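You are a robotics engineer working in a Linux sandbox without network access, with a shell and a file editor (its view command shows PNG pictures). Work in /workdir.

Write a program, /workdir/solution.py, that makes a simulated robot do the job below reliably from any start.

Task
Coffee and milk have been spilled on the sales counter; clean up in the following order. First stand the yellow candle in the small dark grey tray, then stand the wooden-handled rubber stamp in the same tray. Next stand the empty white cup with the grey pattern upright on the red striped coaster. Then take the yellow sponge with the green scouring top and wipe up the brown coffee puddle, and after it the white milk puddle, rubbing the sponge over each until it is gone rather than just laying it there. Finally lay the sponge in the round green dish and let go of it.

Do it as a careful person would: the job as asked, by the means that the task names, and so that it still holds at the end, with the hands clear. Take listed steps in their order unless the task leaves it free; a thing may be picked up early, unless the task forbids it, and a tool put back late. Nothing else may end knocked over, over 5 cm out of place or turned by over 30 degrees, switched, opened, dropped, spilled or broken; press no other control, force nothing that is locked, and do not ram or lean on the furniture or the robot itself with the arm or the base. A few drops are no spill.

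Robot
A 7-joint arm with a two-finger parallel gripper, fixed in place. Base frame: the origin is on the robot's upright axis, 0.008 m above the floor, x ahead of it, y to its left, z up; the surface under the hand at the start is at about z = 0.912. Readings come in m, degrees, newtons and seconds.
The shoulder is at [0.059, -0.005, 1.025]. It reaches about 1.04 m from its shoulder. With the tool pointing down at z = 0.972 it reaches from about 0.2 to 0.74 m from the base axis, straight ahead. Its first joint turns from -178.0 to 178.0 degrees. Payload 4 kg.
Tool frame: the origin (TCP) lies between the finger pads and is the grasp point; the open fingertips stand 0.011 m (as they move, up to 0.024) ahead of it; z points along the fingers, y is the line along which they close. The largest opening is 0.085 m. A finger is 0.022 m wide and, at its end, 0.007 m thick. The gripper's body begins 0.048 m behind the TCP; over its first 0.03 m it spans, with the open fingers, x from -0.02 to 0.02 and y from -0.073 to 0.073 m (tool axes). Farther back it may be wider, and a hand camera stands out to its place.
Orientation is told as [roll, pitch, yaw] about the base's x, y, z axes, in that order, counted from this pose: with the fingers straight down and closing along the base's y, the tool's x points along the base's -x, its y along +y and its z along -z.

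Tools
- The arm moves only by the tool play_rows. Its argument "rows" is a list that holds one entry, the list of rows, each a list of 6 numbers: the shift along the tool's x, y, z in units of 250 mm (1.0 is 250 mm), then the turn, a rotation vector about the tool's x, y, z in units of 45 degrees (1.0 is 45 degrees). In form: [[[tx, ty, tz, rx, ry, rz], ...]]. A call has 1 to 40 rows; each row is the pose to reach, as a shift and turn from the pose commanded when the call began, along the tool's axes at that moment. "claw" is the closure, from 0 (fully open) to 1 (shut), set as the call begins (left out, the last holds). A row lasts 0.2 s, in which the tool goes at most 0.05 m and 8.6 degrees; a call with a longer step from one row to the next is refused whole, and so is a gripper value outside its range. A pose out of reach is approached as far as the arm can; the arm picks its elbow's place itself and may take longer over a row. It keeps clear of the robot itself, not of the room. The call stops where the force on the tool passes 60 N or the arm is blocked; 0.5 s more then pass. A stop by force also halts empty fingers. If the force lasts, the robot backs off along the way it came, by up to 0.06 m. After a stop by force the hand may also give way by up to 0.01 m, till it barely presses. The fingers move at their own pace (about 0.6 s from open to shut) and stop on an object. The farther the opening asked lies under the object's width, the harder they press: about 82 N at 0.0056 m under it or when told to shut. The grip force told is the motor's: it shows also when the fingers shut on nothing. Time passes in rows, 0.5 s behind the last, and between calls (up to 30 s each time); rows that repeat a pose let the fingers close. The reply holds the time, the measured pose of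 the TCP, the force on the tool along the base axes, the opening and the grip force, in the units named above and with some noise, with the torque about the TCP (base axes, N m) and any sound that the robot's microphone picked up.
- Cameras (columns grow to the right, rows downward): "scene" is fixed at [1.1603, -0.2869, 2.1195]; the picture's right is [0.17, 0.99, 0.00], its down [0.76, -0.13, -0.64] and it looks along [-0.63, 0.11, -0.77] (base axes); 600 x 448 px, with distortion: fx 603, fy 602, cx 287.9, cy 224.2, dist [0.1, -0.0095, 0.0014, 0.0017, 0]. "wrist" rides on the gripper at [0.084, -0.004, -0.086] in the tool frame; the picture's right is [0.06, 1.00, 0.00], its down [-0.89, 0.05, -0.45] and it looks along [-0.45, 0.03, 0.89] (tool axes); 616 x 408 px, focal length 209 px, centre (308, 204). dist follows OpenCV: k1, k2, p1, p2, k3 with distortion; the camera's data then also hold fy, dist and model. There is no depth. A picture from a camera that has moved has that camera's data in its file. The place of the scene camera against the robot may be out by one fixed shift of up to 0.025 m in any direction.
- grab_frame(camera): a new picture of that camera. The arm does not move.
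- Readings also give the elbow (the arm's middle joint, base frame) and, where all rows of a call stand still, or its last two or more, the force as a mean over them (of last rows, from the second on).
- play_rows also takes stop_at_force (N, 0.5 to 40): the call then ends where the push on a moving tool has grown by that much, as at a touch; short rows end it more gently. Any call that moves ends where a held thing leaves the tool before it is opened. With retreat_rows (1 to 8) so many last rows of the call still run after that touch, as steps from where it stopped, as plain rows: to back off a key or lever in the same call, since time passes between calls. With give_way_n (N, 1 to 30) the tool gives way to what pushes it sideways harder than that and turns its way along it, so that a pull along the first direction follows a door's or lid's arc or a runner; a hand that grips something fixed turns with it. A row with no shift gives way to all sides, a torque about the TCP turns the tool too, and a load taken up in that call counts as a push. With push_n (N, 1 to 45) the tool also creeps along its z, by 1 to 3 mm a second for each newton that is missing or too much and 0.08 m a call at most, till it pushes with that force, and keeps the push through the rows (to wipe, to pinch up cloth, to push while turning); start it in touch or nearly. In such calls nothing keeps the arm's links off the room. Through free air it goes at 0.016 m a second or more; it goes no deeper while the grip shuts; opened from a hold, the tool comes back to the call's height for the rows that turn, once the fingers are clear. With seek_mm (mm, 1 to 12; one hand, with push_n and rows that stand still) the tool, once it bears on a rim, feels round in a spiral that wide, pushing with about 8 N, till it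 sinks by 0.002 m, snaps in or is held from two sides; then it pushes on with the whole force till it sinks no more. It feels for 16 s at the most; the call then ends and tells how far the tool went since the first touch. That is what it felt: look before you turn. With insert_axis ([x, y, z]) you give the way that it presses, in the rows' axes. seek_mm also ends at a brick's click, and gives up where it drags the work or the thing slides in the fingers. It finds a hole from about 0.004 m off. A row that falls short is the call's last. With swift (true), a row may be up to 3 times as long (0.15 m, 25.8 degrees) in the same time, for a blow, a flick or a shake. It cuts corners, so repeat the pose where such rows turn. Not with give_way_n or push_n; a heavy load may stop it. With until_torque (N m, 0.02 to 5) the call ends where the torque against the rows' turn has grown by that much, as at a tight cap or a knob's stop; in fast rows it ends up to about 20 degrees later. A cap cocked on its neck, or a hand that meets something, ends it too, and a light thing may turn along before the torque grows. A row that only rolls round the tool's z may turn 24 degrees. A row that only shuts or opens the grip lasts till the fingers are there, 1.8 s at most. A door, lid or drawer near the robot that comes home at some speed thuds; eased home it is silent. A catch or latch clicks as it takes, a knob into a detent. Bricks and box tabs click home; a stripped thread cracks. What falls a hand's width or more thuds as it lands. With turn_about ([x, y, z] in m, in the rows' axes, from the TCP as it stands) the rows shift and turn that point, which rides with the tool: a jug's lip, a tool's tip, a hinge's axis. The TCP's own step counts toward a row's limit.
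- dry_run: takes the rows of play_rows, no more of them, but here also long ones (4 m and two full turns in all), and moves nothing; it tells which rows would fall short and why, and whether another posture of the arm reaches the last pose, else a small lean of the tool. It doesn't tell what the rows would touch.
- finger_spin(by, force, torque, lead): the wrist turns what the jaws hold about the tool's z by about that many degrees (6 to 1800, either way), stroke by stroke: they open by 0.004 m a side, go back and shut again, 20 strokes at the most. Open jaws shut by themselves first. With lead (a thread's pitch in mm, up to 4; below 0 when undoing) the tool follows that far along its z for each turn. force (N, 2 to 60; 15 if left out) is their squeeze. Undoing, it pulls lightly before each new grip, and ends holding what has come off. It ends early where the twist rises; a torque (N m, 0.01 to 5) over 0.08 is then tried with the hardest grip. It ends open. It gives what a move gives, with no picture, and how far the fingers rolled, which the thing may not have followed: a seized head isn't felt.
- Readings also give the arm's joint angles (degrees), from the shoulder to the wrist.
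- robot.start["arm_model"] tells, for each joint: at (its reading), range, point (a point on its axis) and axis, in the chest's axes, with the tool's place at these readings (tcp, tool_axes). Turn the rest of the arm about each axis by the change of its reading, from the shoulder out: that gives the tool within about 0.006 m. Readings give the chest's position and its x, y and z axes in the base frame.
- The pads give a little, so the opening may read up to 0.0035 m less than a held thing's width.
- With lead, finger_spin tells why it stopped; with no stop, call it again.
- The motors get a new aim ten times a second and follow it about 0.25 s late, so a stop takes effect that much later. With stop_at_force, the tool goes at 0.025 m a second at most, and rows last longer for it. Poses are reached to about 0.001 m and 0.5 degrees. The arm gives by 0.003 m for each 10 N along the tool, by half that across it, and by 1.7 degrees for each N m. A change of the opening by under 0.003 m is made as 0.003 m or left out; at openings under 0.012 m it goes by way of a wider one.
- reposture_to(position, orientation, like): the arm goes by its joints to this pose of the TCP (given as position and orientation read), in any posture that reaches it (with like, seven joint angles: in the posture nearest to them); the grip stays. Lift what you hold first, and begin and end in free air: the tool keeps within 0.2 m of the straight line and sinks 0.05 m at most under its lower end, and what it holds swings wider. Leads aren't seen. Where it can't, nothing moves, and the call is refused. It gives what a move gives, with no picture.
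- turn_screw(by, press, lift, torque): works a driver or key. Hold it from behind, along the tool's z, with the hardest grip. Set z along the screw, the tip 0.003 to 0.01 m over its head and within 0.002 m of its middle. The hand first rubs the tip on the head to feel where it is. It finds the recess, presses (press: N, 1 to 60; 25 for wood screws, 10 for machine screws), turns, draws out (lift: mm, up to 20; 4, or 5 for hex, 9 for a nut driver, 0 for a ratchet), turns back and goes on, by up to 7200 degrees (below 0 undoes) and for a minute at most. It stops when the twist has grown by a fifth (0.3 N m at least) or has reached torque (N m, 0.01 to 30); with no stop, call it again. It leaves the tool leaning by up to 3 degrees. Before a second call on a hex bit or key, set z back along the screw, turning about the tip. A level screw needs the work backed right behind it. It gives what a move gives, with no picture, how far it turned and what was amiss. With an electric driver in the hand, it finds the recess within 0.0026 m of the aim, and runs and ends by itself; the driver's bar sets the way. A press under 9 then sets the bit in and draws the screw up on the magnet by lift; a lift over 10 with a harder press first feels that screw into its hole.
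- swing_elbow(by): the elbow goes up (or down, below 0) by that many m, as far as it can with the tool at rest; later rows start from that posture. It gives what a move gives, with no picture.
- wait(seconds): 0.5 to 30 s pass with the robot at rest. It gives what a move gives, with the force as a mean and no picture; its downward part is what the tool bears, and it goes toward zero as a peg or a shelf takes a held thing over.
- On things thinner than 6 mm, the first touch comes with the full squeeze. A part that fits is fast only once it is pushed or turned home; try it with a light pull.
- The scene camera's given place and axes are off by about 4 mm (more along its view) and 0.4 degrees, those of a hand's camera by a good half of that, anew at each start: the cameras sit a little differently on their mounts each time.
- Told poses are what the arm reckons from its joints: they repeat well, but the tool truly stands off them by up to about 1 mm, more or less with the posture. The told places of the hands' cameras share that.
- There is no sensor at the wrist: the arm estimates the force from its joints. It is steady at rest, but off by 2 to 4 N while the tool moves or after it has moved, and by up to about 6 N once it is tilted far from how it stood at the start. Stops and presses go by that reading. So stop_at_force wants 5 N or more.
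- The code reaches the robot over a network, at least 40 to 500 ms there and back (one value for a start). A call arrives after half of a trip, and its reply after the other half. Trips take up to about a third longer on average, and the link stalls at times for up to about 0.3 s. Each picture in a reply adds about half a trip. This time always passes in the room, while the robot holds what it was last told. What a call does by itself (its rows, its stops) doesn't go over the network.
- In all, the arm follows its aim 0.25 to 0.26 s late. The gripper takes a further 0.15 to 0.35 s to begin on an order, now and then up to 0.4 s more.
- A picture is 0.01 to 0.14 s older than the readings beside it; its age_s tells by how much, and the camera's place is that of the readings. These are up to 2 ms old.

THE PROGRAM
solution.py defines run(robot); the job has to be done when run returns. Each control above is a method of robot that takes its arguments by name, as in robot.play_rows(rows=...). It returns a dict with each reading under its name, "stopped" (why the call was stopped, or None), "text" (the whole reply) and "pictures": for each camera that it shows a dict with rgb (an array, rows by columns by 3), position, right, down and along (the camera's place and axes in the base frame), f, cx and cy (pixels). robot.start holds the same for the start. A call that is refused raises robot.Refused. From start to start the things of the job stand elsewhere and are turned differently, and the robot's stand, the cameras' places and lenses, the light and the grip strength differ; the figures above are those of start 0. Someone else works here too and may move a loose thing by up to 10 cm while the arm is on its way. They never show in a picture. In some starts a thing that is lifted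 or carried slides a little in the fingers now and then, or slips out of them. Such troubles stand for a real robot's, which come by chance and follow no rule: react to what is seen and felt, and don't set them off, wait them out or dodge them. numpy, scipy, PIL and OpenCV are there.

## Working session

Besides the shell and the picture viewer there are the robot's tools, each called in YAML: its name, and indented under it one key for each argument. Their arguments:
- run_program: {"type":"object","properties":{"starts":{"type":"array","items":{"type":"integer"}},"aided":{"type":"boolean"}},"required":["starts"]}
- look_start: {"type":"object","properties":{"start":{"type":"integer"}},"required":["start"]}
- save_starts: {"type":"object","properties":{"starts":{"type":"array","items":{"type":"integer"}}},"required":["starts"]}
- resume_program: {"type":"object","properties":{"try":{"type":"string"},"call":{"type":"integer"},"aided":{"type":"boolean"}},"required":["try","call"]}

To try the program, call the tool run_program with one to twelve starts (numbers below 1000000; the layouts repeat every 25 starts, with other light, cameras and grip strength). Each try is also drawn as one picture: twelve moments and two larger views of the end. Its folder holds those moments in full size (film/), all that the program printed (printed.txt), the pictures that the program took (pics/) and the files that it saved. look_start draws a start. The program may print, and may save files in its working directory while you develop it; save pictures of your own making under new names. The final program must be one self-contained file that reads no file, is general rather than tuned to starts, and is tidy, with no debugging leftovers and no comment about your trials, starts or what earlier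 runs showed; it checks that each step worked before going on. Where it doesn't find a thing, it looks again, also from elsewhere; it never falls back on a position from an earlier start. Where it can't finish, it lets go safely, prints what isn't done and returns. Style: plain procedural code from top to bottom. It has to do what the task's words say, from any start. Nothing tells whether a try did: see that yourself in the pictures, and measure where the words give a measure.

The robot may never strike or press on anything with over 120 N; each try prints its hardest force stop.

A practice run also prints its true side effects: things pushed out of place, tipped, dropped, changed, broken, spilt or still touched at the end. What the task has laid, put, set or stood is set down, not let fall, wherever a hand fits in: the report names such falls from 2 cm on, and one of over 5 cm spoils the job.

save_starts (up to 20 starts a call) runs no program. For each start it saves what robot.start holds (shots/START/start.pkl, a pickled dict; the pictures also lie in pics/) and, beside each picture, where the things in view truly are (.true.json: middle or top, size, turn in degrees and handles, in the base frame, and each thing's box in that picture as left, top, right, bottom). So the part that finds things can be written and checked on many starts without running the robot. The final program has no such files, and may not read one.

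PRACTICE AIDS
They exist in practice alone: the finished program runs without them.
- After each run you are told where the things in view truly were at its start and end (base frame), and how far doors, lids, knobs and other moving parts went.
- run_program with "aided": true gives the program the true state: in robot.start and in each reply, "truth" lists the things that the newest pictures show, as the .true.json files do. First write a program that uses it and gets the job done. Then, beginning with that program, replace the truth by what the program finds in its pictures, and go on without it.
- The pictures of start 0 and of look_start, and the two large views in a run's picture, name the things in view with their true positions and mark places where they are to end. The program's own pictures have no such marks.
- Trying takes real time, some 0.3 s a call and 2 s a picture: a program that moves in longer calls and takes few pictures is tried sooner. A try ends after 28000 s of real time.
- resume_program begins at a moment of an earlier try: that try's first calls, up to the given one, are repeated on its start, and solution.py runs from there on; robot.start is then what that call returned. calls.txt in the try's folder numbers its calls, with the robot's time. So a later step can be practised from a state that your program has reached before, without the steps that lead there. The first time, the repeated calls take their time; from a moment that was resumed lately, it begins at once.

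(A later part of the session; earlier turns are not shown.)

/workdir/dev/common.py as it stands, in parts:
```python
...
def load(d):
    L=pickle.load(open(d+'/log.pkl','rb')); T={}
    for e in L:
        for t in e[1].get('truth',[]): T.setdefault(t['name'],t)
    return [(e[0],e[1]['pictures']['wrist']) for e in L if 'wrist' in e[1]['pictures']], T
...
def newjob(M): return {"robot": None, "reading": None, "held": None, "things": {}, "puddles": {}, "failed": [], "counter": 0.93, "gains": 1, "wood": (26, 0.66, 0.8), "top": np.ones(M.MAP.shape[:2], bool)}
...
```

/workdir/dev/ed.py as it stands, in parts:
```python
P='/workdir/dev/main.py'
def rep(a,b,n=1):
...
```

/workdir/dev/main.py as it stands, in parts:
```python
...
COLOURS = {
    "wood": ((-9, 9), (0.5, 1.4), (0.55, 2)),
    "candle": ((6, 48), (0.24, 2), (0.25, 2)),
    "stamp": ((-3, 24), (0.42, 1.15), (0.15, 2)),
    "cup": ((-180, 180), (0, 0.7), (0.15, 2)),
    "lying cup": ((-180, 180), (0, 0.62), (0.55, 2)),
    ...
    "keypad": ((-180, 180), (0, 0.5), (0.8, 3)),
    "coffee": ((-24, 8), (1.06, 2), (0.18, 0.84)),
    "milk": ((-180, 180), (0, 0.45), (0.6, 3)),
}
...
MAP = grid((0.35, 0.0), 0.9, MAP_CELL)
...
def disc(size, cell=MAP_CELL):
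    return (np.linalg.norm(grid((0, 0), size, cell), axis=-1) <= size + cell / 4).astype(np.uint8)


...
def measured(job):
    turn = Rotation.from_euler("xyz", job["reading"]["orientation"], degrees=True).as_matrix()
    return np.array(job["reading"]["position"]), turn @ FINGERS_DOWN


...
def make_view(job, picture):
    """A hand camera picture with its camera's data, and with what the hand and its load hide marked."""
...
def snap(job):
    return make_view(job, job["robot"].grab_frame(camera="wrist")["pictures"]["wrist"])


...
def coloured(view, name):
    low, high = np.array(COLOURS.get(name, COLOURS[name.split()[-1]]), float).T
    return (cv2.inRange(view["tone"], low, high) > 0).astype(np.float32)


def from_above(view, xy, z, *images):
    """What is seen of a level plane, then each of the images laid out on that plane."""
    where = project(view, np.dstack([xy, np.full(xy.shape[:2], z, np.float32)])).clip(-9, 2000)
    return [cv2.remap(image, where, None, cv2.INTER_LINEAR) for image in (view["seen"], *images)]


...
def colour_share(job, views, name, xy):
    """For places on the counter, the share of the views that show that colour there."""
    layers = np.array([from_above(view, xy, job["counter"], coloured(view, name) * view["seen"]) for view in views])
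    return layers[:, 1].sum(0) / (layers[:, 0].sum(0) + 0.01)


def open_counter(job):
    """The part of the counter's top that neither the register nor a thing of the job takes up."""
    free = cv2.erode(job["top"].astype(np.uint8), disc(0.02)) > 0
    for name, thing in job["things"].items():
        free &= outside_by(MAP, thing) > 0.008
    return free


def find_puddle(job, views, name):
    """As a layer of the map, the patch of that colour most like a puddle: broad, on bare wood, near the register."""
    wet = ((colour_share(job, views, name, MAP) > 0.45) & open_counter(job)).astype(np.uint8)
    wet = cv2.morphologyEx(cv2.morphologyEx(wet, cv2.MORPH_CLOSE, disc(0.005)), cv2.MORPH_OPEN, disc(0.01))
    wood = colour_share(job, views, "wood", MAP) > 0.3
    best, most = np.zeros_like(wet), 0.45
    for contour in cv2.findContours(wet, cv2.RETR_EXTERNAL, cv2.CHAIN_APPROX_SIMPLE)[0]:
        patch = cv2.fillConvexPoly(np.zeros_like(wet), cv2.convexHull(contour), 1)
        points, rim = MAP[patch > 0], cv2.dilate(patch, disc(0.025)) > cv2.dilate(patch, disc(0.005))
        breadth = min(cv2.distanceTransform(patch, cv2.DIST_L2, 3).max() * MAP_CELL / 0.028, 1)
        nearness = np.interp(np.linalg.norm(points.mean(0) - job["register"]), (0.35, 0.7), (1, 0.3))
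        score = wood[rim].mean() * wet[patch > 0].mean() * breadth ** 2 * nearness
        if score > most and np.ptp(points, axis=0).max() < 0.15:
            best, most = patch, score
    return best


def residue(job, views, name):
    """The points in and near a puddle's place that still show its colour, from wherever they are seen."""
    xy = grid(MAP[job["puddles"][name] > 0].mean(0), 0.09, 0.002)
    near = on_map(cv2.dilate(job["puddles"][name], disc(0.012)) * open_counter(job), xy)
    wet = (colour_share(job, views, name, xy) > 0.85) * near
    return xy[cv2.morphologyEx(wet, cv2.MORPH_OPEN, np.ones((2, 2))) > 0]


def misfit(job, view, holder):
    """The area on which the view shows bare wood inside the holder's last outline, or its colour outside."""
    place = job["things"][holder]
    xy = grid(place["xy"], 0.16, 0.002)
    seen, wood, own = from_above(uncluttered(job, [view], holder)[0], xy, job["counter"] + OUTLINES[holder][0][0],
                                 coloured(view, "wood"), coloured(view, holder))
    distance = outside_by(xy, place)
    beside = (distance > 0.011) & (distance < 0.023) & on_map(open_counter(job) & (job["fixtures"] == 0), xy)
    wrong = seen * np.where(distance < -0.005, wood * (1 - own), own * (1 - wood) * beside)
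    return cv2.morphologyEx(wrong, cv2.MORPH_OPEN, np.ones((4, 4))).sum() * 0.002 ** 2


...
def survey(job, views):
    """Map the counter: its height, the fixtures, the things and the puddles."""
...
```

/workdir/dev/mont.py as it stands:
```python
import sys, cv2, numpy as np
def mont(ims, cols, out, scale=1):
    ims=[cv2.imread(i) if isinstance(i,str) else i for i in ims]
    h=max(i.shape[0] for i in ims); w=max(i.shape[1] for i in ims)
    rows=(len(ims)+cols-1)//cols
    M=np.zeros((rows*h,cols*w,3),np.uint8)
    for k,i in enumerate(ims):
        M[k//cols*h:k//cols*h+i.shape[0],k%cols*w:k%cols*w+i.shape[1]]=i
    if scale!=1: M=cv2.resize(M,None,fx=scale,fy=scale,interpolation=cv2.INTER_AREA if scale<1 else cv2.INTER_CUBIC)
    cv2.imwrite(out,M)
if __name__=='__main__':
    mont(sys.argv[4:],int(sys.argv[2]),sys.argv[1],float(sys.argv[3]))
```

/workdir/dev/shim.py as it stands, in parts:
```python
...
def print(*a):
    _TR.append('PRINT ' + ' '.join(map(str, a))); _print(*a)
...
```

```bash
cd /workdir; cat > dev/t52.py <<'EOF'
import sys,glob,pickle,numpy as np,cv2
sys.path.insert(0,'/workdir/dev')
import main as M
np.set_printoptions(precision=2,suppress=True,linewidth=200)
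for d in sorted(glob.glob('/workdir/runs/*/pud.pkl')):
    P=pickle.load(open(d,'rb')); job=P['job']; row=d.split('/')[-2][4:]+' '
    def views(key):
        out=[]
        for r,p in P[key]:
            job['reading']=r; v=M.make_view(job,p); v['wood']=job['wood']; out.append(v)
        return out
    N,A=views('near coffee'),views('after coffee')
    core=cv2.erode(job['puddles']['coffee'],M.disc(0.005))>0
    def tones(v): 
        s,t=M.from_above(v,M.MAP,job['counter'],v['tone']); return t[core&(s>0.9)]
    t=np.vstack([tones(v) for v in N[::2]]); a=tones(A[0])
    print(row,'wood',np.array(N[0]['wood']),'coffee med',np.median(t,0),'sat p20 %.2f'%np.percentile(t[:,1],20),'| after wood',np.array(A[0]['wood']),'hue min %.0f sat max %.2f val min %.2f'%(a[:,0].min(),a[:,1].max(),a[:,2].min()))
EOF
python3 dev/t52.py
```

```text
start139  wood [29.38  0.68  0.71] coffee med [-6.08  1.37  0.56] sat p20 1.30 | after wood [29.18  0.68  0.77] hue min -4 sat max 1.13 val min 0.89
start140  wood [24.8   0.58  1.  ] coffee med [-6.15  1.37  0.67] sat p20 1.30 | after wood [21.88  0.61  0.9 ] hue min -1 sat max 1.09 val min 1.01
start145  wood [32.75  0.69  0.85] coffee med [-10.42   1.21   0.65] sat p20 1.13 | after wood [32.19  0.65  0.79] hue min -2 sat max 1.13 val min 0.99
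start150  wood [29.66  0.74  0.87] coffee med [-1.98  1.28  0.5 ] sat p20 1.20 | after wood [28.9   0.72  0.81] hue min -4 sat max 1.04 val min 0.97
start160  wood [25.44  0.63  0.89] coffee med [-2.61  1.51  0.73] sat p20 1.51 | after wood [25.21  0.63  0.88] hue min -2 sat max 1.08 val min 0.94
start165  wood [31.21  0.61  1.  ] coffee med [-10.55   1.35   0.6 ] sat p20 1.28 | after wood [26.74  0.6   0.99] hue min -2 sat max 1.05 val min 0.99
start174  wood [28.    0.64  0.87] coffee med [-12.61   1.29   0.67] sat p20 1.20 | after wood [27.31  0.64  0.85] hue min -1 sat max 1.05 val min 1.01
start192  wood [24.45  0.66  0.67] coffee med [4.51 1.39 0.56] sat p20 1.32 | after wood [24.01  0.67  0.57] hue min 0 sat max 1.05 val min 0.89
start36  wood [27.34  0.62  0.77] coffee med [1.02 1.37 0.59] sat p20 1.26 | after wood [26.91  0.61  0.78] hue min -1 sat max 1.07 val min 1.02
start38  wood [29.51  0.59  1.  ] coffee med [-10.07   1.48   0.63] sat p20 1.40 | after wood [25.94  0.57  0.91] hue min -3 sat max 1.12 val min 0.82
start47  wood [30.    0.69  1.  ] coffee med [-11.55   1.21   0.64] sat p20 1.13 | after wood [25.37  0.72  0.99] hue min 5 sat max 0.94 val min 1.00
start112  wood [24.25  0.54  0.94] coffee med [-12.94   1.44   0.64] sat p20 1.33 | after wood [23.76  0.55  0.83] hue min -3 sat max 1.08 val min 0.95
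start157  wood [30.32  0.63  0.99] coffee med [-13.36   1.39   0.74] sat p20 1.36 | after wood [27.23  0.6   0.99] hue min 4 sat max 0.88 val min 1.00
start158  wood [23.07  0.61  0.95] coffee med [-4.13  1.41  0.68] sat p20 1.34 | after wood [22.55  0.6   0.96] hue min -2 sat max 1.06 val min 1.02
start168  wood [27.74  0.64  1.  ] coffee med [-4.32  1.37  0.64] sat p20 1.28 | after wood [25.2   0.64  0.94] hue min -2 sat max 1.09 val min 1.01
start177  wood [25.16  0.55  0.83] coffee med [-5.97  1.45  0.77] sat p20 1.39 | after wood [25.11  0.54  0.78] hue min -0 sat max 1.14 val min 0.99
start51  wood [25.5   0.59  0.78] coffee med [-3.68  1.43  0.6 ] sat p20 1.32 | after wood [25.76  0.56  0.81] hue min -2 sat max 1.07 val min 0.98
start53  wood [24.72  0.61  0.97] coffee med [-10.19   1.35   0.6 ] sat p20 1.27 | after wood [23.81  0.59  0.95] hue min -1 sat max 1.09 val min 1.03
start54  wood [30.12  0.67  0.91] coffee med [-1.3   1.37  0.57] sat p20 1.27 | after wood [28.88  0.69  0.81] hue min -3 sat max 1.04 val min 0.99
start56  wood [22.39  0.59  0.96] coffee med [-10.39   1.23   0.69] sat p20 1.14 | after wood [24.05  0.56  1.  ] hue min -1 sat max 1.06 val min 1.00
start59  wood [29.22  0.69  0.95] coffee med [-2.06  1.44  0.61] sat p20 1.39 | after wood [28.68  0.65  0.98] hue min -2 sat max 1.05 val min 1.02
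start69  wood [29.23  0.64  1.  ] coffee med [-8.63  1.39  0.65] sat p20 1.31 | after wood [25.38  0.61  0.99] hue min 1 sat max 1.05 val min 1.00
start199  wood [29.92  0.64  0.97] coffee med [-2.66  1.52  0.7 ] sat p20 1.51 | after wood [28.1   0.65  0.89] hue min -1 sat max 0.97 val min 1.08
start35  wood [26.29  0.61  0.98] coffee med [-11.19   1.31   0.67] sat p20 1.25 | after wood [24.99  0.61  0.93] hue min -2 sat max 1.04 val min 1.01
start54  wood [29.87  0.67  0.87] coffee med [-1.33  1.38  0.58] sat p20 1.27 | after wood [29.03  0.65  0.88] hue min -3 sat max 1.07 val min 0.97
start55  wood [28.19  0.62  0.93] coffee med [-1.53  1.54  0.63] sat p20 1.53 | after wood [27.5   0.61  0.86] hue min -1 sat max 1.05 val min 0.94
start58  wood [25.4   0.63  0.92] coffee med [-3.95  1.28  0.63] sat p20 1.20 | after wood [24.64  0.64  0.9 ] hue min -3 sat max 1.02 val min 0.78
start60  wood [31.73  0.62  0.87] coffee med [-8.88  1.35  0.57] sat p20 1.28 | after wood [30.88  0.6   0.93] hue min -4 sat max 1.02 val min 1.00
start62  wood [26.74  0.62  0.99] coffee med [-12.13   1.47   0.89] sat p20 1.37 | after wood [22.46  0.62  0.95] hue min 8 sat max 0.81 val min 1.05
start66  wood [31.92  0.73  0.83] coffee med [-12.21   1.2    0.63] sat p20 1.14 | after wood [30.65  0.69  0.8 ] hue min -4 sat max 1.06 val min 0.87
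start71  wood [28.04  0.68  0.97] coffee med [-4.31  1.41  0.64] sat p20 1.32 | after wood [27.96  0.68  0.88] hue min -3 sat max 1.07 val min 0.95
start73  wood [31.6   0.68  0.86] coffee med [-14.72   1.2    0.64] sat p20 1.14 | after wood [31.13  0.67  0.93] hue min -2 sat max 1.11 val min 0.95
```

```bash
cd /workdir; cp dev/main.py dev/main_v6.py; cat dev/ed.py; cat > /tmp/e.py <<'EOF'
import sys; sys.path.insert(0,'/workdir/dev')
p='/workdir/dev/main.py'; s=open(p).read()
def rep(a,b):
    global s
    assert s.count(a)==1,a
    s=s.replace(a,b)
rep('''    "coffee": ((-24, 8), (1.06, 2), (0.18, 0.84)),
''','''    "coffee": [((-24, 8), (1.06, 2), (0.18, 0.84)), ((-24, 0), (1.3, 2), (0.84, 1.05))],
''')
rep('''    low, high = np.array(COLOURS.get(name, COLOURS[name.split()[-1]]), float).T
    return (cv2.inRange(view["tone"], low, high) > 0).astype(np.float32)
''','''    ranges = np.array(COLOURS.get(name, COLOURS[name.split()[-1]]), float).reshape(-1, 3, 2)
    return np.any([cv2.inRange(view["tone"], *limits.T) for limits in ranges], 0).astype(np.float32)
''')
rep('''def find_puddle(job, views, name):
    """As a layer of the map, the patch of that colour most like a puddle: broad, on bare wood, near the register."""
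    wet = ((colour_share(job, views, name, MAP) > 0.45) & open_counter(job)).astype(np.uint8)
''','''def best_patch(job, views, name, share):
    """As a layer of the map, the patch of that colour most like a puddle: broad, on bare wood, near the register."""
    wet = ((colour_share(job, views, name, MAP) > share) & open_counter(job)).astype(np.uint8)
''')
rep('''def residue(job, views, name):
''','''def find_puddle(job, views, name):
    """A puddle as half of the views show it or, where glare runs into it, as nearly all of them do."""
    patch = best_patch(job, views, name, 0.45)
    return patch if patch.any() else best_patch(job, views, name, 0.8)


def residue(job, views, name):
''')
open(p,'w').write(s)
EOF
python3 /tmp/e.py; cat > dev/t51.py <<'EOF'
import sys,glob,pickle,numpy as np,cv2
sys.path.insert(0,'/workdir/dev')
import main as M, main_v6 as O
for d in sorted(glob.glob('/workdir/runs/*/pud.pkl')):
    row=d.split('/')[-2][4:]+' '
    for gain in (1,1.15):
      for m in (O,M):
        P=pickle.load(open(d,'rb')); job=P['job']
        def views(key):
            out=[]
            for r,p in P[key]:
                job['reading']=r; out.append(m.make_view(job,dict(p,rgb=np.minimum(p['rgb']*float(gain),255))))
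            return out
        row+=' |'
        for nm in ('coffee','milk'):
            N,A=views('near '+nm),views('after '+nm)
            f=m.find_puddle(job,N,nm); job['puddles'][nm]|=f
            row+=f" {f.sum():3d} r{len(m.residue(job,N[::2],nm)):<4d} a{len(m.residue(job,A,nm)):<3d}"
    print(row)
EOF
python3 dev/t51.py
```

```text
P='/workdir/dev/main.py'
def rep(a,b,n=1):
    s=open(P).read(); assert s.count(a)==n,(s.count(a),a); open(P,'w').write(s.replace(a,b))
def fn(name,new):
    "replace top-level function"
    import re
    s=open(P).read(); a=s.index(f'\ndef {name}(')+1; m=re.search(r'\n\n\n',s[a:]); b=a+m.start() if m else len(s.rstrip())
    open(P,'w').write(s[:a]+new.strip('\n')+s[b:] if new.strip() else s[:a]+s[b+3:])
start139  | 195 r944  a0   259 r1394 a0   | 195 r944  a0   259 r1394 a0   | 195 r944  a0   259 r1394 a0   | 195 r944  a0   259 r1394 a0  
start140  | 204 r964  a0   251 r1385 a0   | 204 r964  a0   251 r1385 a0   | 168 r482  a0   441 r1405 a64  | 187 r825  a0   441 r1405 a64 
start145  | 169 r792  a0   248 r1345 a0   | 169 r792  a0   248 r1345 a0   | 168 r761  a0   248 r1345 a0   | 168 r761  a0   248 r1345 a0  
start150  | 180 r881  a0   238 r1338 a0   | 180 r881  a0   238 r1338 a0   | 178 r877  a0   241 r1342 a0   | 178 r877  a0   241 r1342 a0  
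start160  | 185 r885  a0   227 r1290 a0   | 185 r887  a0   227 r1290 a0   | 184 r808  a0   231 r1308 a0   | 185 r862  a0   231 r1308 a0  
start165  | 203 r938  a0   414 r1372 a0   | 203 r938  a0   414 r1372 a0   | 180 r789  a0     0 r1439 a88  | 180 r789  a0   231 r1439 a88 
start174  | 195 r903  a0   237 r1356 a0   | 195 r903  a0   237 r1356 a0   | 195 r900  a0   237 r1356 a0   | 195 r900  a0   237 r1356 a0  
start192  | 195 r1057 a0   244 r1326 a0   | 195 r1057 a0   244 r1326 a0   | 195 r1057 a0   244 r1326 a0   | 195 r1057 a0   244 r1326 a0  
start36  | 202 r943  a0   239 r1398 a0   | 202 r943  a0   239 r1398 a0   | 202 r943  a0   242 r1399 a0   | 202 r943  a0   242 r1399 a0  
start38  | 199 r1066 a150 248 r1262 a0   | 199 r1066 a150 248 r1262 a0   | 189 r908  a6   477 r1294 a4   | 189 r908  a6   477 r1294 a4  
start47  | 168 r829  a0   314 r1345 a0   | 168 r829  a0   314 r1345 a0   | 163 r621  a0   519 r1402 a0   | 163 r621  a0   519 r1402 a0  
start112  | 204 r959  a0   345 r1431 a0   | 204 r959  a0   345 r1431 a0   | 202 r880  a0     0 r1440 a0   | 202 r880  a0   232 r1440 a0  
start157  | 173 r491  a0   251 r1291 a0   | 188 r728  a0   251 r1291 a0   |   0 r0    a0     0 r1362 a0   |   0 r12   a0   229 r1362 a0  
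start158  | 191 r974  a0   229 r1257 a0   | 191 r974  a0   229 r1257 a0   | 137 r768  a0   432 r1322 a0   | 179 r879  a0   432 r1322 a0  
start168  | 200 r922  a0   294 r1288 a0   | 200 r922  a0   294 r1288 a0   | 186 r732  a0     0 r1333 a0   | 186 r732  a0   224 r1334 a0  
start177  | 123 r346  a0   314 r1301 a0   | 162 r786  a8   314 r1301 a0   |  82 r341  a0     0 r1349 a0   | 162 r786  a0   233 r1349 a0  
start51  | 213 r1059 a0   236 r1307 a0   | 213 r1059 a0   236 r1307 a0   | 213 r1059 a0   236 r1307 a0   | 213 r1059 a0   236 r1307 a0  
start53  | 196 r956  a0   289 r1405 a0   | 196 r956  a0   289 r1405 a0   | 196 r939  a0   440 r1410 a0   | 196 r939  a0   440 r1410 a0  
start54  | 197 r957  a0   240 r1311 a0   | 197 r957  a0   240 r1311 a0   | 197 r942  a0   240 r1311 a0   | 197 r942  a0   240 r1311 a0  
start56  | 185 r794  a0   460 r1366 a0   | 185 r794  a0   460 r1366 a0   | 165 r674  a0     0 r1441 a0   | 165 r681  a0   241 r1439 a0  
start59  | 206 r1065 a0   281 r1286 a0   | 206 r1065 a0   281 r1286 a0   | 191 r995  a0   517 r1335 a0   | 191 r1000 a0   517 r1335 a0  
start69  | 200 r1018 a0   225 r1281 a0   | 200 r1018 a0   225 r1281 a0   | 136 r585  a0   376 r1308 a0   | 148 r628  a0   376 r1308 a0  
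start199  | 206 r1008 a0   402 r1348 a0   | 209 r1016 a0   402 r1348 a0   | 137 r668  a0     0 r1451 a0   | 169 r847  a0   254 r1497 a0  
start35  | 202 r1001 a0   215 r1223 a0   | 202 r1001 a0   215 r1223 a0   | 159 r698  a0   238 r1299 a0   | 159 r702  a0   238 r1299 a0  
start54  | 197 r940  a0   237 r1320 a0   | 197 r940  a0   237 r1320 a0   | 197 r933  a0   237 r1320 a0   | 197 r933  a0   237 r1320 a0  
start55  | 216 r1174 a0   229 r1287 a0   | 216 r1174 a0   229 r1287 a0   | 204 r1118 a0   238 r1294 a0   | 210 r1141 a0   238 r1294 a0  
start58  | 185 r957  a16  243 r1391 a0   | 185 r957  a16  243 r1391 a0   | 193 r964  a37  334 r1400 a0   | 193 r964  a37  334 r1400 a0  
start60  | 203 r1021 a0   239 r1269 a0   | 203 r1021 a0   239 r1269 a0   | 202 r1003 a0   393 r1266 a0   | 202 r1003 a0   393 r1266 a0  
start62  |   0 r0    a0     0 r1545 a0   | 162 r776  a0   264 r1564 a0   |   0 r0    a0     0 r2280 a0   |   0 r670  a0   679 r3737 a164
start66  | 174 r875  a4   234 r1356 a0   | 174 r875  a4   234 r1356 a0   | 175 r874  a4   236 r1351 a0   | 175 r874  a4   236 r1351 a0  
start71  | 204 r1005 a0   228 r1288 a0   | 204 r1005 a0   228 r1288 a0   | 197 r874  a0   240 r1293 a0   | 197 r874  a0   240 r1293 a0  
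start73  | 168 r897  a0   243 r1333 a0   | 168 r897  a0   243 r1333 a0   | 160 r844  a0   261 r1376 a0   | 160 r844  a0   261 r1376 a0  
```

```bash
cd /workdir; cat > dev/t53.py <<'EOF'
import sys,glob,pickle,numpy as np,cv2,os
sys.path.insert(0,'/workdir/dev')
import main as M
from common import newjob
for d in sorted(glob.glob('/workdir/runs/*/pud.pkl'))[int(sys.argv[1])::2]:
    P=pickle.load(open(d,'rb')); old=P['job']; L=pickle.load(open(d.replace('pud','rec'),'rb')); row=d.split('/')[-2][4:]
    G=[];rd=None
    for i,(n,k,r) in enumerate(L):
        if isinstance(r,str): continue
        if 'position' in r: rd=r
        if n=='grab_frame': G.append((rd,r['pictures']['wrist']))
    for gain in (1,1.2):
        job=newjob(M); job['fixtures']=np.zeros(M.MAP.shape[:2],np.float32); V=[]
        for r,p in G[:11]:
            job['reading']=r; V.append(M.make_view(job,dict(p,rgb=np.minimum(p['rgb']*float(gain),255))))
        try: M.survey(job,V)
        except M.Trouble as e: row+=str(e); continue
        if gain==1: ref=job
        row+=' |'
        for nm in ('coffee','milk'):
            a,b=job['puddles'][nm],old['puddles'][nm]
            row+=f" {nm} {b.sum()}>{a.sum()} (in {(a&cv2.dilate(b,M.disc(0.01))).sum()})"
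        row+=' '+' '.join(f"{n}!{t['score']:.2f}" for n,t in job['things'].items() if np.linalg.norm(t['xy']-ref['things'][n]['xy'])>0.01)
    print(row,flush=True)
EOF
(OMP_NUM_THREADS=1 python3 dev/t53.py 0 > dev/o0.txt & OMP_NUM_THREADS=1 python3 dev/t53.py 1 > dev/o1.txt; wait) 2>&1 | tail; cat dev/o0.txt dev/o1.txt
```

```text
Still running in the background as job /tmp/bash_jobs.1000/fd150255b477 (pid 9802).
```

```bash
cd /workdir; cat dev/o0.txt dev/o1.txt
```

```text
start139 | coffee 202>202 (in 202) milk 234>234 (in 234)  | coffee 202>202 (in 202) milk 234>234 (in 234) 
start145 | coffee 193>193 (in 193) milk 237>237 (in 237)  | coffee 193>193 (in 193) milk 237>237 (in 237) 
start160 | coffee 195>198 (in 198) milk 218>218 (in 218)  | coffee 195>199 (in 199) milk 218>222 (in 222) 
start174 | coffee 197>197 (in 197) milk 238>238 (in 238)  | coffee 197>199 (in 199) milk 238>239 (in 239) 
start36 | coffee 211>211 (in 211) milk 231>231 (in 231)  | coffee 211>211 (in 211) milk 231>246 (in 246) 
start47 | coffee 206>206 (in 206) milk 229>229 (in 229)  | coffee 206>179 (in 179) milk 229>253 (in 253) 
start157 | coffee 136>180 (in 180) milk 241>241 (in 241)  | coffee 136>146 (in 146) milk 241>277 (in 277) candle!0.20
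start168 | coffee 209>209 (in 209) milk 229>229 (in 229)  | coffee 209>195 (in 195) milk 229>241 (in 241) 
start51 | coffee 218>218 (in 218) milk 232>232 (in 232)  | coffee 218>218 (in 218) milk 232>232 (in 232) 
start54 | coffee 218>218 (in 218) milk 231>231 (in 231)  | coffee 218>206 (in 206) milk 231>231 (in 231) 
start59 | coffee 211>211 (in 211) milk 222>222 (in 222)  | coffee 211>203 (in 203) milk 222>225 (in 225) 
start199 | coffee 210>210 (in 210) milk 220>220 (in 220)  | coffee 210>207 (in 207) milk 220>240 (in 240) 
start54 | coffee 215>215 (in 215) milk 230>230 (in 230)  | coffee 215>209 (in 209) milk 230>231 (in 231) 
start58 | coffee 205>205 (in 205) milk 235>235 (in 235)  | coffee 205>193 (in 193) milk 235>240 (in 240) 
start62 | coffee 132>187 (in 184) milk 261>261 (in 261)  | coffee 132>148 (in 148) milk 261>218 (in 0) candle!0.17
start71 | coffee 211>211 (in 211) milk 216>216 (in 216)  | coffee 211>199 (in 199) milk 216>224 (in 224) 
start140 | coffee 205>205 (in 205) milk 232>232 (in 232)  | coffee 205>205 (in 205) milk 232>236 (in 236) 
start150 | coffee 187>187 (in 187) milk 238>238 (in 238)  | coffee 187>187 (in 187) milk 238>238 (in 238) 
start165 | coffee 192>192 (in 192) milk 235>235 (in 235)  | coffee 192>183 (in 183) milk 235>246 (in 246) 
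start192 | coffee 202>202 (in 202) milk 236>236 (in 236)  | coffee 202>202 (in 202) milk 236>244 (in 244) 
start38 | coffee 204>204 (in 204) milk 230>230 (in 230)  | coffee 204>188 (in 188) milk 230>240 (in 240) 
start112 | coffee 208>208 (in 208) milk 241>241 (in 241)  | coffee 208>209 (in 209) milk 241>242 (in 242) 
start158 | coffee 204>204 (in 204) milk 220>220 (in 220)  | coffee 204>199 (in 199) milk 220>223 (in 223) 
start177 | coffee 149>193 (in 191) milk 240>240 (in 240)  | coffee 149>161 (in 161) milk 240>279 (in 279) 
start53 | coffee 204>204 (in 204) milk 237>237 (in 237)  | coffee 204>202 (in 202) milk 237>237 (in 237) 
start56 | coffee 199>199 (in 199) milk 238>238 (in 238)  | coffee 199>172 (in 172) milk 238>252 (in 252) 
start69 | coffee 219>219 (in 219) milk 219>219 (in 219)  | coffee 219>209 (in 209) milk 219>231 (in 231) 
start35 | coffee 208>208 (in 208) milk 215>215 (in 215)  | coffee 208>197 (in 197) milk 215>218 (in 218) 
start55 | coffee 217>217 (in 217) milk 226>226 (in 226)  | coffee 217>215 (in 215) milk 226>234 (in 234) 
start60 | coffee 206>206 (in 206) milk 222>222 (in 222)  | coffee 206>206 (in 206) milk 222>228 (in 228) 
start66 | coffee 205>205 (in 205) milk 234>234 (in 234)  | coffee 205>205 (in 205) milk 234>234 (in 234) 
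start73 | coffee 195>195 (in 195) milk 233>233 (in 233)  | coffee 195>181 (in 181) milk 233>235 (in 235) 
```

```bash
cd /workdir; cp dev/main.py solution.py; python3 -m py_compile solution.py; awk 'length>120' solution.py; python3 -m pyflakes solution.py 2>&1 | head; grep -n "open(\|pickle\|truth" solution.py; md5sum solution.py
```

```text
python3.13: No module named pyflakes
ef4693b17950ef4263b186175942fab4  solution.py
```

run_program:
  starts: [200,301,402,503,606,709,811,913,1017,1119,1220,1322]

```text
start 200: the program ran to its end; ended at 534 s after 205 calls; force stops 0; side effects: none; picture: runs/028_start200/film.png
truly, at the start (base frame, m): beeswax candle middle [-0.011, -0.56, 0.957], turned 170.0 degrees; jewellery tray middle [0.075, -0.614, 0.919], turned -115.0 degrees; rubber stamp middle [0.176, -0.433, 0.951], turned -62.0 degrees; white dye cup middle [0.557, -0.108, 0.95], turned 135.0 degrees; felted coaster middle [0.597, 0.233, 0.915], turned 134.0 degrees; sponge middle [0.433, -0.098, 0.928]; glazed dish middle [0.525, 0.062, 0.927], turned 123.0 degrees; cash register zero key middle [0.474, -0.264, 1.035], slid to -0.0 (shut 0.0, open 0.006); cash register one key middle [0.529, -0.258, 1.035], slid to -0.0 (shut 0.0, open 0.006); cash register two key middle [0.503, -0.288, 1.035], slid to -0.0 (shut 0.0, open 0.006); cash register three key middle [0.478, -0.319, 1.035], slid to -0.0 (shut 0.0, open 0.006); cash register open key middle [0.414, -0.358, 1.035], slid to -0.0 (shut 0.0, open 0.006); cash register four key middle [0.558, -0.282, 1.035], slid to -0.0 (shut 0.0, open 0.006); cash register five key middle [0.532, -0.313, 1.035], slid to -0.0 (shut 0.0, open 0.006); cash register six key middle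 [0.507, -0.343, 1.035], slid to -0.0 (shut 0.0, open 0.006); cash register void key middle [0.453, -0.39, 1.035], slid to -0.0 (shut 0.0, open 0.006)
truly, at the end (base frame, m): beeswax candle middle [0.056, -0.652, 0.962], turned 176.0 degrees; jewellery tray middle [0.075, -0.614, 0.919], turned -115.0 degrees; rubber stamp middle [0.09, -0.58, 0.956], turned -144.0 degrees; white dye cup middle [0.596, 0.232, 0.956], turned 121.0 degrees; felted coaster middle [0.597, 0.233, 0.915], turned 134.0 degrees; sponge middle [0.528, 0.061, 0.932]; glazed dish middle [0.525, 0.062, 0.927], turned 123.0 degrees; cash register cash key middle [0.373, -0.408, 1.035], slid to -0.0 (shut 0.0, open 0.006); cash register open key middle [0.414, -0.358, 1.035], slid to -0.0 (shut 0.0, open 0.006); cash register card key middle [0.411, -0.44, 1.035], slid to -0.0 (shut 0.0, open 0.006); cash register void key middle [0.453, -0.39, 1.035], slid to -0.0 (shut 0.0, open 0.006); cash register three key middle [0.478, -0.319, 1.035], slid to -0.0 (shut 0.0, open 0.006); cash register zero key middle [0.474, -0.264, 1.035], slid to -0.0 (shut 0.0, open 0.006); cash register add key middle [0.491, -0.422, 1.035], slid to -0.0 (shut 0.0, open 0.006)
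truly, parts that move: cash register zero key slides from 0 (shut) to 6 (open) mm: -0 at the start, -0 to -0 on the way, -0 at the end; cash register one key slides from 0 (shut) to 6 (open) mm: -0 at the start, -0 to -0 on the way, -0 at the end; cash register two key slides from 0 (shut) to 6 (open) mm: -0 at the start, -0 to -0 on the way, -0 at the end; cash register three key slides from 0 (shut) to 6 (open) mm: -0 at the start, -0 to -0 on the way, -0 at the end; cash register open key slides from 0 (shut) to 6 (open) mm: -0 at the start, -0 to -0 on the way, -0 at the end; cash register four key slides from 0 (shut) to 6 (open) mm: -0 at the start, -0 to -0 on the way, -0 at the end; cash register five key slides from 0 (shut) to 6 (open) mm: -0 at the start, -0 to -0 on the way, -0 at the end; cash register six key slides from 0 (shut) to 6 (open) mm: -0 at the start, -0 to -0 on the way, -0 at the end
Done: look the counter over.
Done: stand the candle in the tray.
Done: stand the stamp in the tray.
Done: stand the cup on the coaster.
Done: find the coffee.
Done: find the milk.
Done: wipe up the coffee.
Done: wipe up the milk.
Done: lay the sponge in the dish.
Done: check the cup again.
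Done: check the candle again.
Done: check the stamp again.

start 301: the program ran to its end; ended at 461 s after 195 calls; force stops 0; side effects: none; picture: runs/028_start301/film.png
truly, at the start (base frame, m): beeswax candle middle [0.572, -0.231, 0.97], turned -50.0 degrees; jewellery tray middle [0.423, -0.416, 0.933], turned 44.0 degrees; rubber stamp middle [0.76, -0.268, 0.964], turned -159.0 degrees; white dye cup middle [0.613, 0.23, 0.963], turned -157.0 degrees; felted coaster middle [0.479, 0.522, 0.928], turned -166.0 degrees; sponge middle [0.495, 0.141, 0.941]; glazed dish middle [0.428, 0.337, 0.94], turned -156.0 degrees; cash register zero key middle [0.626, 0.075, 1.049], slid to -0.0 (shut 0.0, open 0.006); cash register one key middle [0.664, 0.115, 1.049], slid to -0.0 (shut 0.0, open 0.006); cash register two key middle [0.664, 0.075, 1.049], slid to -0.0 (shut 0.0, open 0.006)
truly, at the end (base frame, m): beeswax candle middle [0.388, -0.451, 0.975], turned -20.0 degrees; jewellery tray middle [0.423, -0.416, 0.933], turned 44.0 degrees; rubber stamp middle [0.454, -0.385, 0.969], turned 168.0 degrees; white dye cup middle [0.477, 0.524, 0.969], turned 162.0 degrees; felted coaster middle [0.479, 0.522, 0.928], turned -166.0 degrees; sponge middle [0.436, 0.34, 0.945]; glazed dish middle [0.428, 0.337, 0.94], turned -156.0 degrees; cash register open key middle [0.639, -0.035, 1.049], slid to -0.0 (shut 0.0, open 0.006)
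truly, parts that move: cash register zero key slides from 0 (shut) to 6 (open) mm: -0 at the start, -0 to -0 on the way, -0 at the end; cash register one key slides from 0 (shut) to 6 (open) mm: -0 at the start, -0 to -0 on the way, -0 at the end; cash register two key slides from 0 (shut) to 6 (open) mm: -0 at the start, -0 to -0 on the way, -0 at the end; cash register four key slides from 0 (shut) to 6 (open) mm: -0 at the start, -0 to -0 on the way, -0 at the end; cash register three key slides from 0 (shut) to 6 (open) mm: -0 at the start, -0 to -0 on the way, -0 at the end; cash register open key slides from 0 (shut) to 6 (open) mm: -0 at the start, -0 to -0 on the way, -0 at the end; cash register five key slides from 0 (shut) to 6 (open) mm: -0 at the start, -0 to -0 on the way, -0 at the end; cash register six key slides from 0 (shut) to 6 (open) mm: -0 at the start, -0 to -0 on the way, -0 at the end
Done: look the counter over.
Done: stand the candle in the tray.
Done: stand the stamp in the tray.
Done: stand the cup on the coaster.
Done: find the coffee.
Done: find the milk.
Done: wipe up the coffee.
Done: wipe up the milk.
Done: lay the sponge in the dish.
Done: check the cup again.
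Done: check the candle again.
Done: check the stamp again.

start 402: the program ran to its end; ended at 484 s after 201 calls; force stops 0; side effects: none; picture: runs/028_start402/film.png
truly, at the start (base frame, m): beeswax candle middle [0.137, -0.378, 0.971], turned 101.0 degrees; jewellery tray middle [0.081, -0.602, 0.935], turned 131.0 degrees; rubber stamp middle [0.32, -0.582, 0.965], turned 165.0 degrees; white dye cup middle [0.654, -0.156, 0.964], turned 60.0 degrees; felted coaster middle [0.696, 0.084, 0.929], turned 128.0 degrees; sponge middle [0.439, -0.141, 0.942]; glazed dish middle [0.569, -0.02, 0.941], turned 29.0 degrees; cash register zero key middle [0.515, -0.339, 1.05], slid to -0.0 (shut 0.0, open 0.006); cash register open key middle [0.446, -0.426, 1.05], slid to -0.0 (shut 0.0, open 0.006); cash register cash key middle [0.4, -0.471, 1.05], slid to -0.0 (shut 0.0, open 0.006); cash register three key middle [0.513, -0.394, 1.05], slid to -0.0 (shut 0.0, open 0.006); cash register two key middle [0.542, -0.366, 1.05], slid to -0.0 (shut 0.0, open 0.006); cash register one key middle [0.57, -0.338, 1.05], slid to -0.0 (shut 0.0, open 0.006); cash register void key middle [0.481, -0.461, 1.05], slid to -0.0 (shut 0.0, open 0.006); cash register card key middle [0.435, -0.507, 1.05], slid to -0.0 (shut 0.0, open 0.006); cash register six key middle [0.54, -0.421, 1.05], slid to -0.0 (shut 0.0, open 0.006)
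truly, at the end (base frame, m): beeswax candle middle [0.047, -0.559, 0.976], turned 90.0 degrees; jewellery tray middle [0.081, -0.602, 0.935], turned 131.0 degrees; rubber stamp middle [0.116, -0.641, 0.97], turned -124.0 degrees; white dye cup middle [0.695, 0.086, 0.97], turned 92.0 degrees; felted coaster middle [0.696, 0.084, 0.929], turned 128.0 degrees; sponge middle [0.567, -0.018, 0.946]; glazed dish middle [0.569, -0.02, 0.941], turned 29.0 degrees; cash register cash key middle [0.4, -0.471, 1.05], slid to -0.0 (shut 0.0, open 0.006); cash register open key middle [0.446, -0.426, 1.05], slid to -0.0 (shut 0.0, open 0.006); cash register card key middle [0.435, -0.507, 1.05], slid to -0.0 (shut 0.0, open 0.006); cash register void key middle [0.481, -0.461, 1.05], slid to -0.0 (shut 0.0, open 0.006)
truly, parts that move: cash register zero key slides from 0 (shut) to 6 (open) mm: -0 at the start, -0 to -0 on the way, -0 at the end; cash register open key slides from 0 (shut) to 6 (open) mm: -0 at the start, -0 to -0 on the way, -0 at the end; cash register cash key slides from 0 (shut) to 6 (open) mm: -0 at the start, -0 to -0 on the way, -0 at the end; cash register three key slides from 0 (shut) to 6 (open) mm: -0 at the start, -0 to -0 on the way, -0 at the end; cash register two key slides from 0 (shut) to 6 (open) mm: -0 at the start, -0 to -0 on the way, -0 at the end; cash register one key slides from 0 (shut) to 6 (open) mm: -0 at the start, -0 to -0 on the way, -0 at the end; cash register void key slides from 0 (shut) to 6 (open) mm: -0 at the start, -0 to -0 on the way, -0 at the end; cash register card key slides from 0 (shut) to 6 (open) mm: -0 at the start, -0 to -0 on the way, -0 at the end
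Done: look the counter over.
Done: stand the candle in the tray.
Done: stand the stamp in the tray.
Done: stand the cup on the coaster.
Done: find the coffee.
Done: find the milk.
Done: wipe up the coffee.
Done: wipe up the milk.
Done: lay the sponge in the dish.
Done: check the cup again.
Done: check the candle again.
Done: check the stamp again.

start 503: the program ran to its end; ended at 521 s after 201 calls; force stops 0; side effects: none; picture: runs/028_start503/film.png
truly, at the start (base frame, m): beeswax candle middle [0.327, -0.349, 0.969], turned -112.0 degrees; jewellery tray middle [0.416, -0.464, 0.933], turned -2.0 degrees; rubber stamp middle [0.462, -0.291, 0.963], turned -30.0 degrees; white dye cup middle [0.55, 0.234, 0.962], turned 167.0 degrees; felted coaster middle [0.448, 0.527, 0.927], turned -174.0 degrees; sponge middle [0.407, 0.194, 0.94]; glazed dish middle [0.441, 0.359, 0.939], turned -165.0 degrees; cash register zero key middle [0.571, 0.062, 1.048], slid to -0.0 (shut 0.0, open 0.006); cash register one key middle [0.611, 0.1, 1.048], slid to -0.0 (shut 0.0, open 0.006); cash register two key middle [0.608, 0.06, 1.048], slid to -0.0 (shut 0.0, open 0.006); cash register three key middle [0.606, 0.02, 1.048], slid to -0.0 (shut 0.0, open 0.006); cash register four key middle [0.649, 0.098, 1.048], slid to -0.0 (shut 0.0, open 0.006); cash register five key middle [0.646, 0.058, 1.048], slid to -0.0 (shut 0.0, open 0.006); cash register open key middle [0.578, -0.048, 1.048], slid to -0.0 (shut 0.0, open 0.006); cash register six key middle [0.644, 0.018, 1.048], slid to -0.0 (shut 0.0, open 0.006); cash register seven key middle [0.687, 0.096, 1.048], slid to -0.0 (shut 0.0, open 0.006)
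truly, at the end (base frame, m): beeswax candle middle [0.358, -0.464, 0.975], turned -117.0 degrees; jewellery tray middle [0.416, -0.464, 0.933], turned -2.0 degrees; rubber stamp middle [0.467, -0.465, 0.969], turned 2.0 degrees; white dye cup middle [0.448, 0.529, 0.968], turned 121.0 degrees; felted coaster middle [0.449, 0.527, 0.927], turned -174.0 degrees; sponge middle [0.441, 0.359, 0.944]; glazed dish middle [0.441, 0.359, 0.939], turned -165.0 degrees; cash register cash key middle [0.574, -0.113, 1.048], slid to -0.0 (shut 0.0, open 0.006); cash register open key middle [0.578, -0.048, 1.048], slid to -0.0 (shut 0.0, open 0.006); cash register card key middle [0.624, -0.116, 1.048], slid to -0.0 (shut 0.0, open 0.006); cash register void key middle [0.628, -0.051, 1.048], slid to -0.0 (shut 0.0, open 0.006)
truly, parts that move: cash register zero key slides from 0 (shut) to 6 (open) mm: -0 at the start, -0 to -0 on the way, -0 at the end; cash register one key slides from 0 (shut) to 6 (open) mm: -0 at the start, -0 to -0 on the way, -0 at the end; cash register two key slides from 0 (shut) to 6 (open) mm: -0 at the start, -0 to -0 on the way, -0 at the end; cash register three key slides from 0 (shut) to 6 (open) mm: -0 at the start, -0 to -0 on the way, -0 at the end; cash register four key slides from 0 (shut) to 6 (open) mm: -0 at the start, -0 to -0 on the way, -0 at the end; cash register five key slides from 0 (shut) to 6 (open) mm: -0 at the start, -0 to -0 on the way, -0 at the end; cash register open key slides from 0 (shut) to 6 (open) mm: -0 at the start, -0 to -0 on the way, -0 at the end; cash register six key slides from 0 (shut) to 6 (open) mm: -0 at the start, -0 to -0 on the way, -0 at the end
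Done: look the counter over.
Done: stand the candle in the tray.
Done: stand the stamp in the tray.
Done: stand the cup on the coaster.
Done: find the coffee.
Done: find the milk.
Done: wipe up the coffee.
Done: wipe up the milk.
Done: lay the sponge in the dish.
Done: check the cup again.
Done: check the candle again.
Done: check the stamp again.

start 606: the program ran to its end; ended at 480 s after 194 calls; force stops 0; side effects: none; picture: runs/028_start606/film.png
truly, at the start (base frame, m): beeswax candle middle [0.465, -0.149, 0.972], turned -55.0 degrees; jewellery tray middle [0.464, -0.372, 0.935], turned -81.0 degrees; rubber stamp middle [0.333, -0.325, 0.966], turned 151.0 degrees; white dye cup middle [0.576, 0.31, 0.964], turned 157.0 degrees; felted coaster middle [0.368, 0.606, 0.93], turned -81.0 degrees; sponge middle [0.36, 0.267, 0.943]; glazed dish middle [0.39, 0.433, 0.942], turned -164.0 degrees; cash register zero key middle [0.554, 0.149, 1.05], slid to -0.0 (shut 0.0, open 0.006); cash register two key middle [0.592, 0.148, 1.05], slid to -0.0 (shut 0.0, open 0.006); cash register one key middle [0.593, 0.188, 1.05], slid to -0.0 (shut 0.0, open 0.006); cash register open key middle [0.565, 0.038, 1.05], slid to -0.0 (shut 0.0, open 0.006); cash register three key middle [0.591, 0.108, 1.05], slid to -0.0 (shut 0.0, open 0.006); cash register five key middle [0.63, 0.147, 1.05], slid to -0.0 (shut 0.0, open 0.006); cash register cash key middle [0.563, -0.027, 1.05], slid to -0.0 (shut 0.0, open 0.006); cash register four key middle [0.631, 0.187, 1.05], slid to -0.0 (shut 0.0, open 0.006); cash register six key middle [0.629, 0.107, 1.05], slid to -0.0 (shut 0.0, open 0.006)
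truly, at the end (base frame, m): beeswax candle middle [0.47, -0.425, 0.977], turned -137.0 degrees; jewellery tray middle [0.464, -0.372, 0.935], turned -81.0 degrees; rubber stamp middle [0.456, -0.326, 0.971], turned 147.0 degrees; white dye cup middle [0.368, 0.606, 0.97], turned 138.0 degrees; felted coaster middle [0.368, 0.606, 0.93], turned -81.0 degrees; sponge middle [0.39, 0.433, 0.947]; glazed dish middle [0.39, 0.433, 0.942], turned -164.0 degrees; cash register cash key middle [0.563, -0.027, 1.05], slid to -0.0 (shut 0.0, open 0.006); cash register card key middle [0.613, -0.028, 1.05], slid to -0.0 (shut 0.0, open 0.006); cash register open key middle [0.565, 0.038, 1.05], slid to -0.0 (shut 0.0, open 0.006); price scanner middle [0.634, -0.344, 0.977], turned -92.0 degrees; gift voucher middle [0.378, -0.576, 0.932], turned -96.0 degrees; cash register void key middle [0.615, 0.037, 1.05], slid to -0.0 (shut 0.0, open 0.006)
truly, parts that move: cash register zero key slides from 0 (shut) to 6 (open) mm: -0 at the start, -0 to -0 on the way, -0 at the end; cash register two key slides from 0 (shut) to 6 (open) mm: -0 at the start, -0 to -0 on the way, -0 at the end; cash register one key slides from 0 (shut) to 6 (open) mm: -0 at the start, -0 to -0 on the way, -0 at the end; cash register open key slides from 0 (shut) to 6 (open) mm: -0 at the start, -0 to -0 on the way, -0 at the end; cash register three key slides from 0 (shut) to 6 (open) mm: -0 at the start, -0 to -0 on the way, -0 at the end; cash register five key slides from 0 (shut) to 6 (open) mm: -0 at the start, -0 to -0 on the way, -0 at the end; cash register cash key slides from 0 (shut) to 6 (open) mm: -0 at the start, -0 to -0 on the way, -0 at the end; cash register four key slides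 from 0 (shut) to 6 (open) mm: -0 at the start, -0 to -0 on the way, -0 at the end
Done: look the counter over.
Done: stand the candle in the tray.
Done: stand the stamp in the tray.
Done: stand the cup on the coaster.
Done: find the coffee.
Done: find the milk.
Done: wipe up the coffee.
Done: wipe up the milk.
Done: lay the sponge in the dish.
Done: check the cup again.
Done: check the candle again.
Done: check the stamp again.

start 709: the program ran to its end; ended at 495 s after 199 calls; force stops 0; side effects: none; picture: runs/028_start709/film.png
truly, at the start (base frame, m): beeswax candle middle [0.458, -0.195, 0.964], turned 60.0 degrees; jewellery tray middle [0.37, -0.403, 0.927], turned -91.0 degrees; rubber stamp middle [0.65, -0.228, 0.958], turned -51.0 degrees; white dye cup middle [0.544, 0.25, 0.957], turned 178.0 degrees; felted coaster middle [0.426, 0.551, 0.922], turned 120.0 degrees; sponge middle [0.349, 0.176, 0.936]; glazed dish middle [0.421, 0.376, 0.934], turned 165.0 degrees; cash register open key middle [0.587, -0.017, 1.043], slid to -0.0 (shut 0.0, open 0.006); cash register zero key middle [0.577, 0.094, 1.043], slid to -0.0 (shut 0.0, open 0.006); cash register cash key middle [0.584, -0.082, 1.043], slid to -0.0 (shut 0.0, open 0.006); cash register three key middle [0.613, 0.052, 1.043], slid to -0.0 (shut 0.0, open 0.006); cash register two key middle [0.615, 0.092, 1.043], slid to -0.0 (shut 0.0, open 0.006); cash register void key middle [0.637, -0.018, 1.043], slid to -0.0 (shut 0.0, open 0.006); cash register one key middle [0.616, 0.132, 1.043], slid to -0.0 (shut 0.0, open 0.006); cash register card key middle [0.634, -0.083, 1.043], slid to -0.0 (shut 0.0, open 0.006); cash register six key middle [0.651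, 0.051, 1.043], slid to -0.0 (shut 0.0, open 0.006)
truly, at the end (base frame, m): beeswax candle middle [0.366, -0.444, 0.969], turned -10.0 degrees; jewellery tray middle [0.37, -0.403, 0.927], turned -91.0 degrees; rubber stamp middle [0.371, -0.366, 0.963], turned -49.0 degrees; white dye cup middle [0.425, 0.55, 0.963], turned -63.0 degrees; felted coaster middle [0.426, 0.551, 0.922], turned 120.0 degrees; sponge middle [0.422, 0.376, 0.94]; glazed dish middle [0.424, 0.378, 0.934], turned 165.0 degrees; cash register cash key middle [0.584, -0.082, 1.043], slid to -0.0 (shut 0.0, open 0.006); cash register open key middle [0.587, -0.017, 1.043], slid to -0.0 (shut 0.0, open 0.006); cash register card key middle [0.634, -0.083, 1.043], slid to -0.0 (shut 0.0, open 0.006)
truly, parts that move: cash register open key slides from 0 (shut) to 6 (open) mm: -0 at the start, -0 to -0 on the way, -0 at the end; cash register zero key slides from 0 (shut) to 6 (open) mm: -0 at the start, -0 to -0 on the way, -0 at the end; cash register cash key slides from 0 (shut) to 6 (open) mm: -0 at the start, -0 to -0 on the way, -0 at the end; cash register three key slides from 0 (shut) to 6 (open) mm: -0 at the start, -0 to -0 on the way, -0 at the end; cash register two key slides from 0 (shut) to 6 (open) mm: -0 at the start, -0 to -0 on the way, -0 at the end; cash register void key slides from 0 (shut) to 6 (open) mm: -0 at the start, -0 to -0 on the way, -0 at the end; cash register one key slides from 0 (shut) to 6 (open) mm: -0 at the start, -0 to -0 on the way, -0 at the end; cash register card key slides from 0 (shut) to 6 (open) mm: -0 at the start, -0 to -0 on the way, -0 at the end
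Done: look the counter over.
Done: stand the candle in the tray.
Done: stand the stamp in the tray.
Done: stand the cup on the coaster.
Done: find the coffee.
Done: find the milk.
Done: wipe up the coffee.
Done: wipe up the milk.
Done: lay the sponge in the dish.
Done: check the cup again.
Done: check the candle again.
Done: check the stamp again.

start 811: the program ran to its end; ended at 501 s after 196 calls; force stops 0; side effects: none; picture: runs/028_start811/film.png
truly, at the start (base frame, m): beeswax candle middle [0.289, -0.42, 0.962], turned 36.0 degrees; jewellery tray middle [0.415, -0.512, 0.925], turned -86.0 degrees; rubber stamp middle [0.412, -0.332, 0.956], turned 28.0 degrees; white dye cup middle [0.532, 0.167, 0.955], turned 169.0 degrees; felted coaster middle [0.432, 0.48, 0.92], turned -88.0 degrees; sponge middle [0.36, 0.113, 0.933]; glazed dish middle [0.431, 0.291, 0.932], turned -178.0 degrees; cash register zero key middle [0.558, 0.003, 1.041], slid to -0.0 (shut 0.0, open 0.006); cash register one key middle [0.601, 0.038, 1.041], slid to -0.0 (shut 0.0, open 0.006); cash register two key middle [0.596, -0.002, 1.041], slid to -0.0 (shut 0.0, open 0.006); cash register three key middle [0.591, -0.042, 1.041], slid to -0.0 (shut 0.0, open 0.006); cash register four key middle [0.638, 0.033, 1.041], slid to -0.0 (shut 0.0, open 0.006); cash register five key middle [0.633, -0.006, 1.041], slid to -0.0 (shut 0.0, open 0.006); cash register open key middle [0.558, -0.108, 1.041], slid to -0.0 (shut 0.0, open 0.006); cash register six key middle [0.629, -0.046, 1.041], slid to -0.0 (shut 0.0, open 0.006); cash register seven key middle [0.676, 0.029, 1.041], slid to -0.0 (shut 0.0, open 0.006)
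truly, at the end (base frame, m): beeswax candle middle [0.416, -0.565, 0.967], turned 25.0 degrees; jewellery tray middle [0.415, -0.512, 0.925], turned -86.0 degrees; rubber stamp middle [0.407, -0.469, 0.961], turned 3.0 degrees; white dye cup middle [0.434, 0.479, 0.961], turned 142.0 degrees; felted coaster middle [0.432, 0.48, 0.92], turned -88.0 degrees; sponge middle [0.433, 0.287, 0.937]; glazed dish middle [0.431, 0.291, 0.932], turned -178.0 degrees; cash register cash key middle [0.551, -0.173, 1.041], slid to -0.0 (shut 0.0, open 0.006); cash register open key middle [0.558, -0.108, 1.041], slid to -0.0 (shut 0.0, open 0.006); cash register card key middle [0.6, -0.179, 1.041], slid to -0.0 (shut 0.0, open 0.006); cash register void key middle [0.608, -0.114, 1.041], slid to -0.0 (shut 0.0, open 0.006); cash register three key middle [0.591, -0.042, 1.041], slid to -0.0 (shut 0.0, open 0.006); cash register zero key middle [0.558, 0.003, 1.041], slid to -0.0 (shut 0.0, open 0.006)
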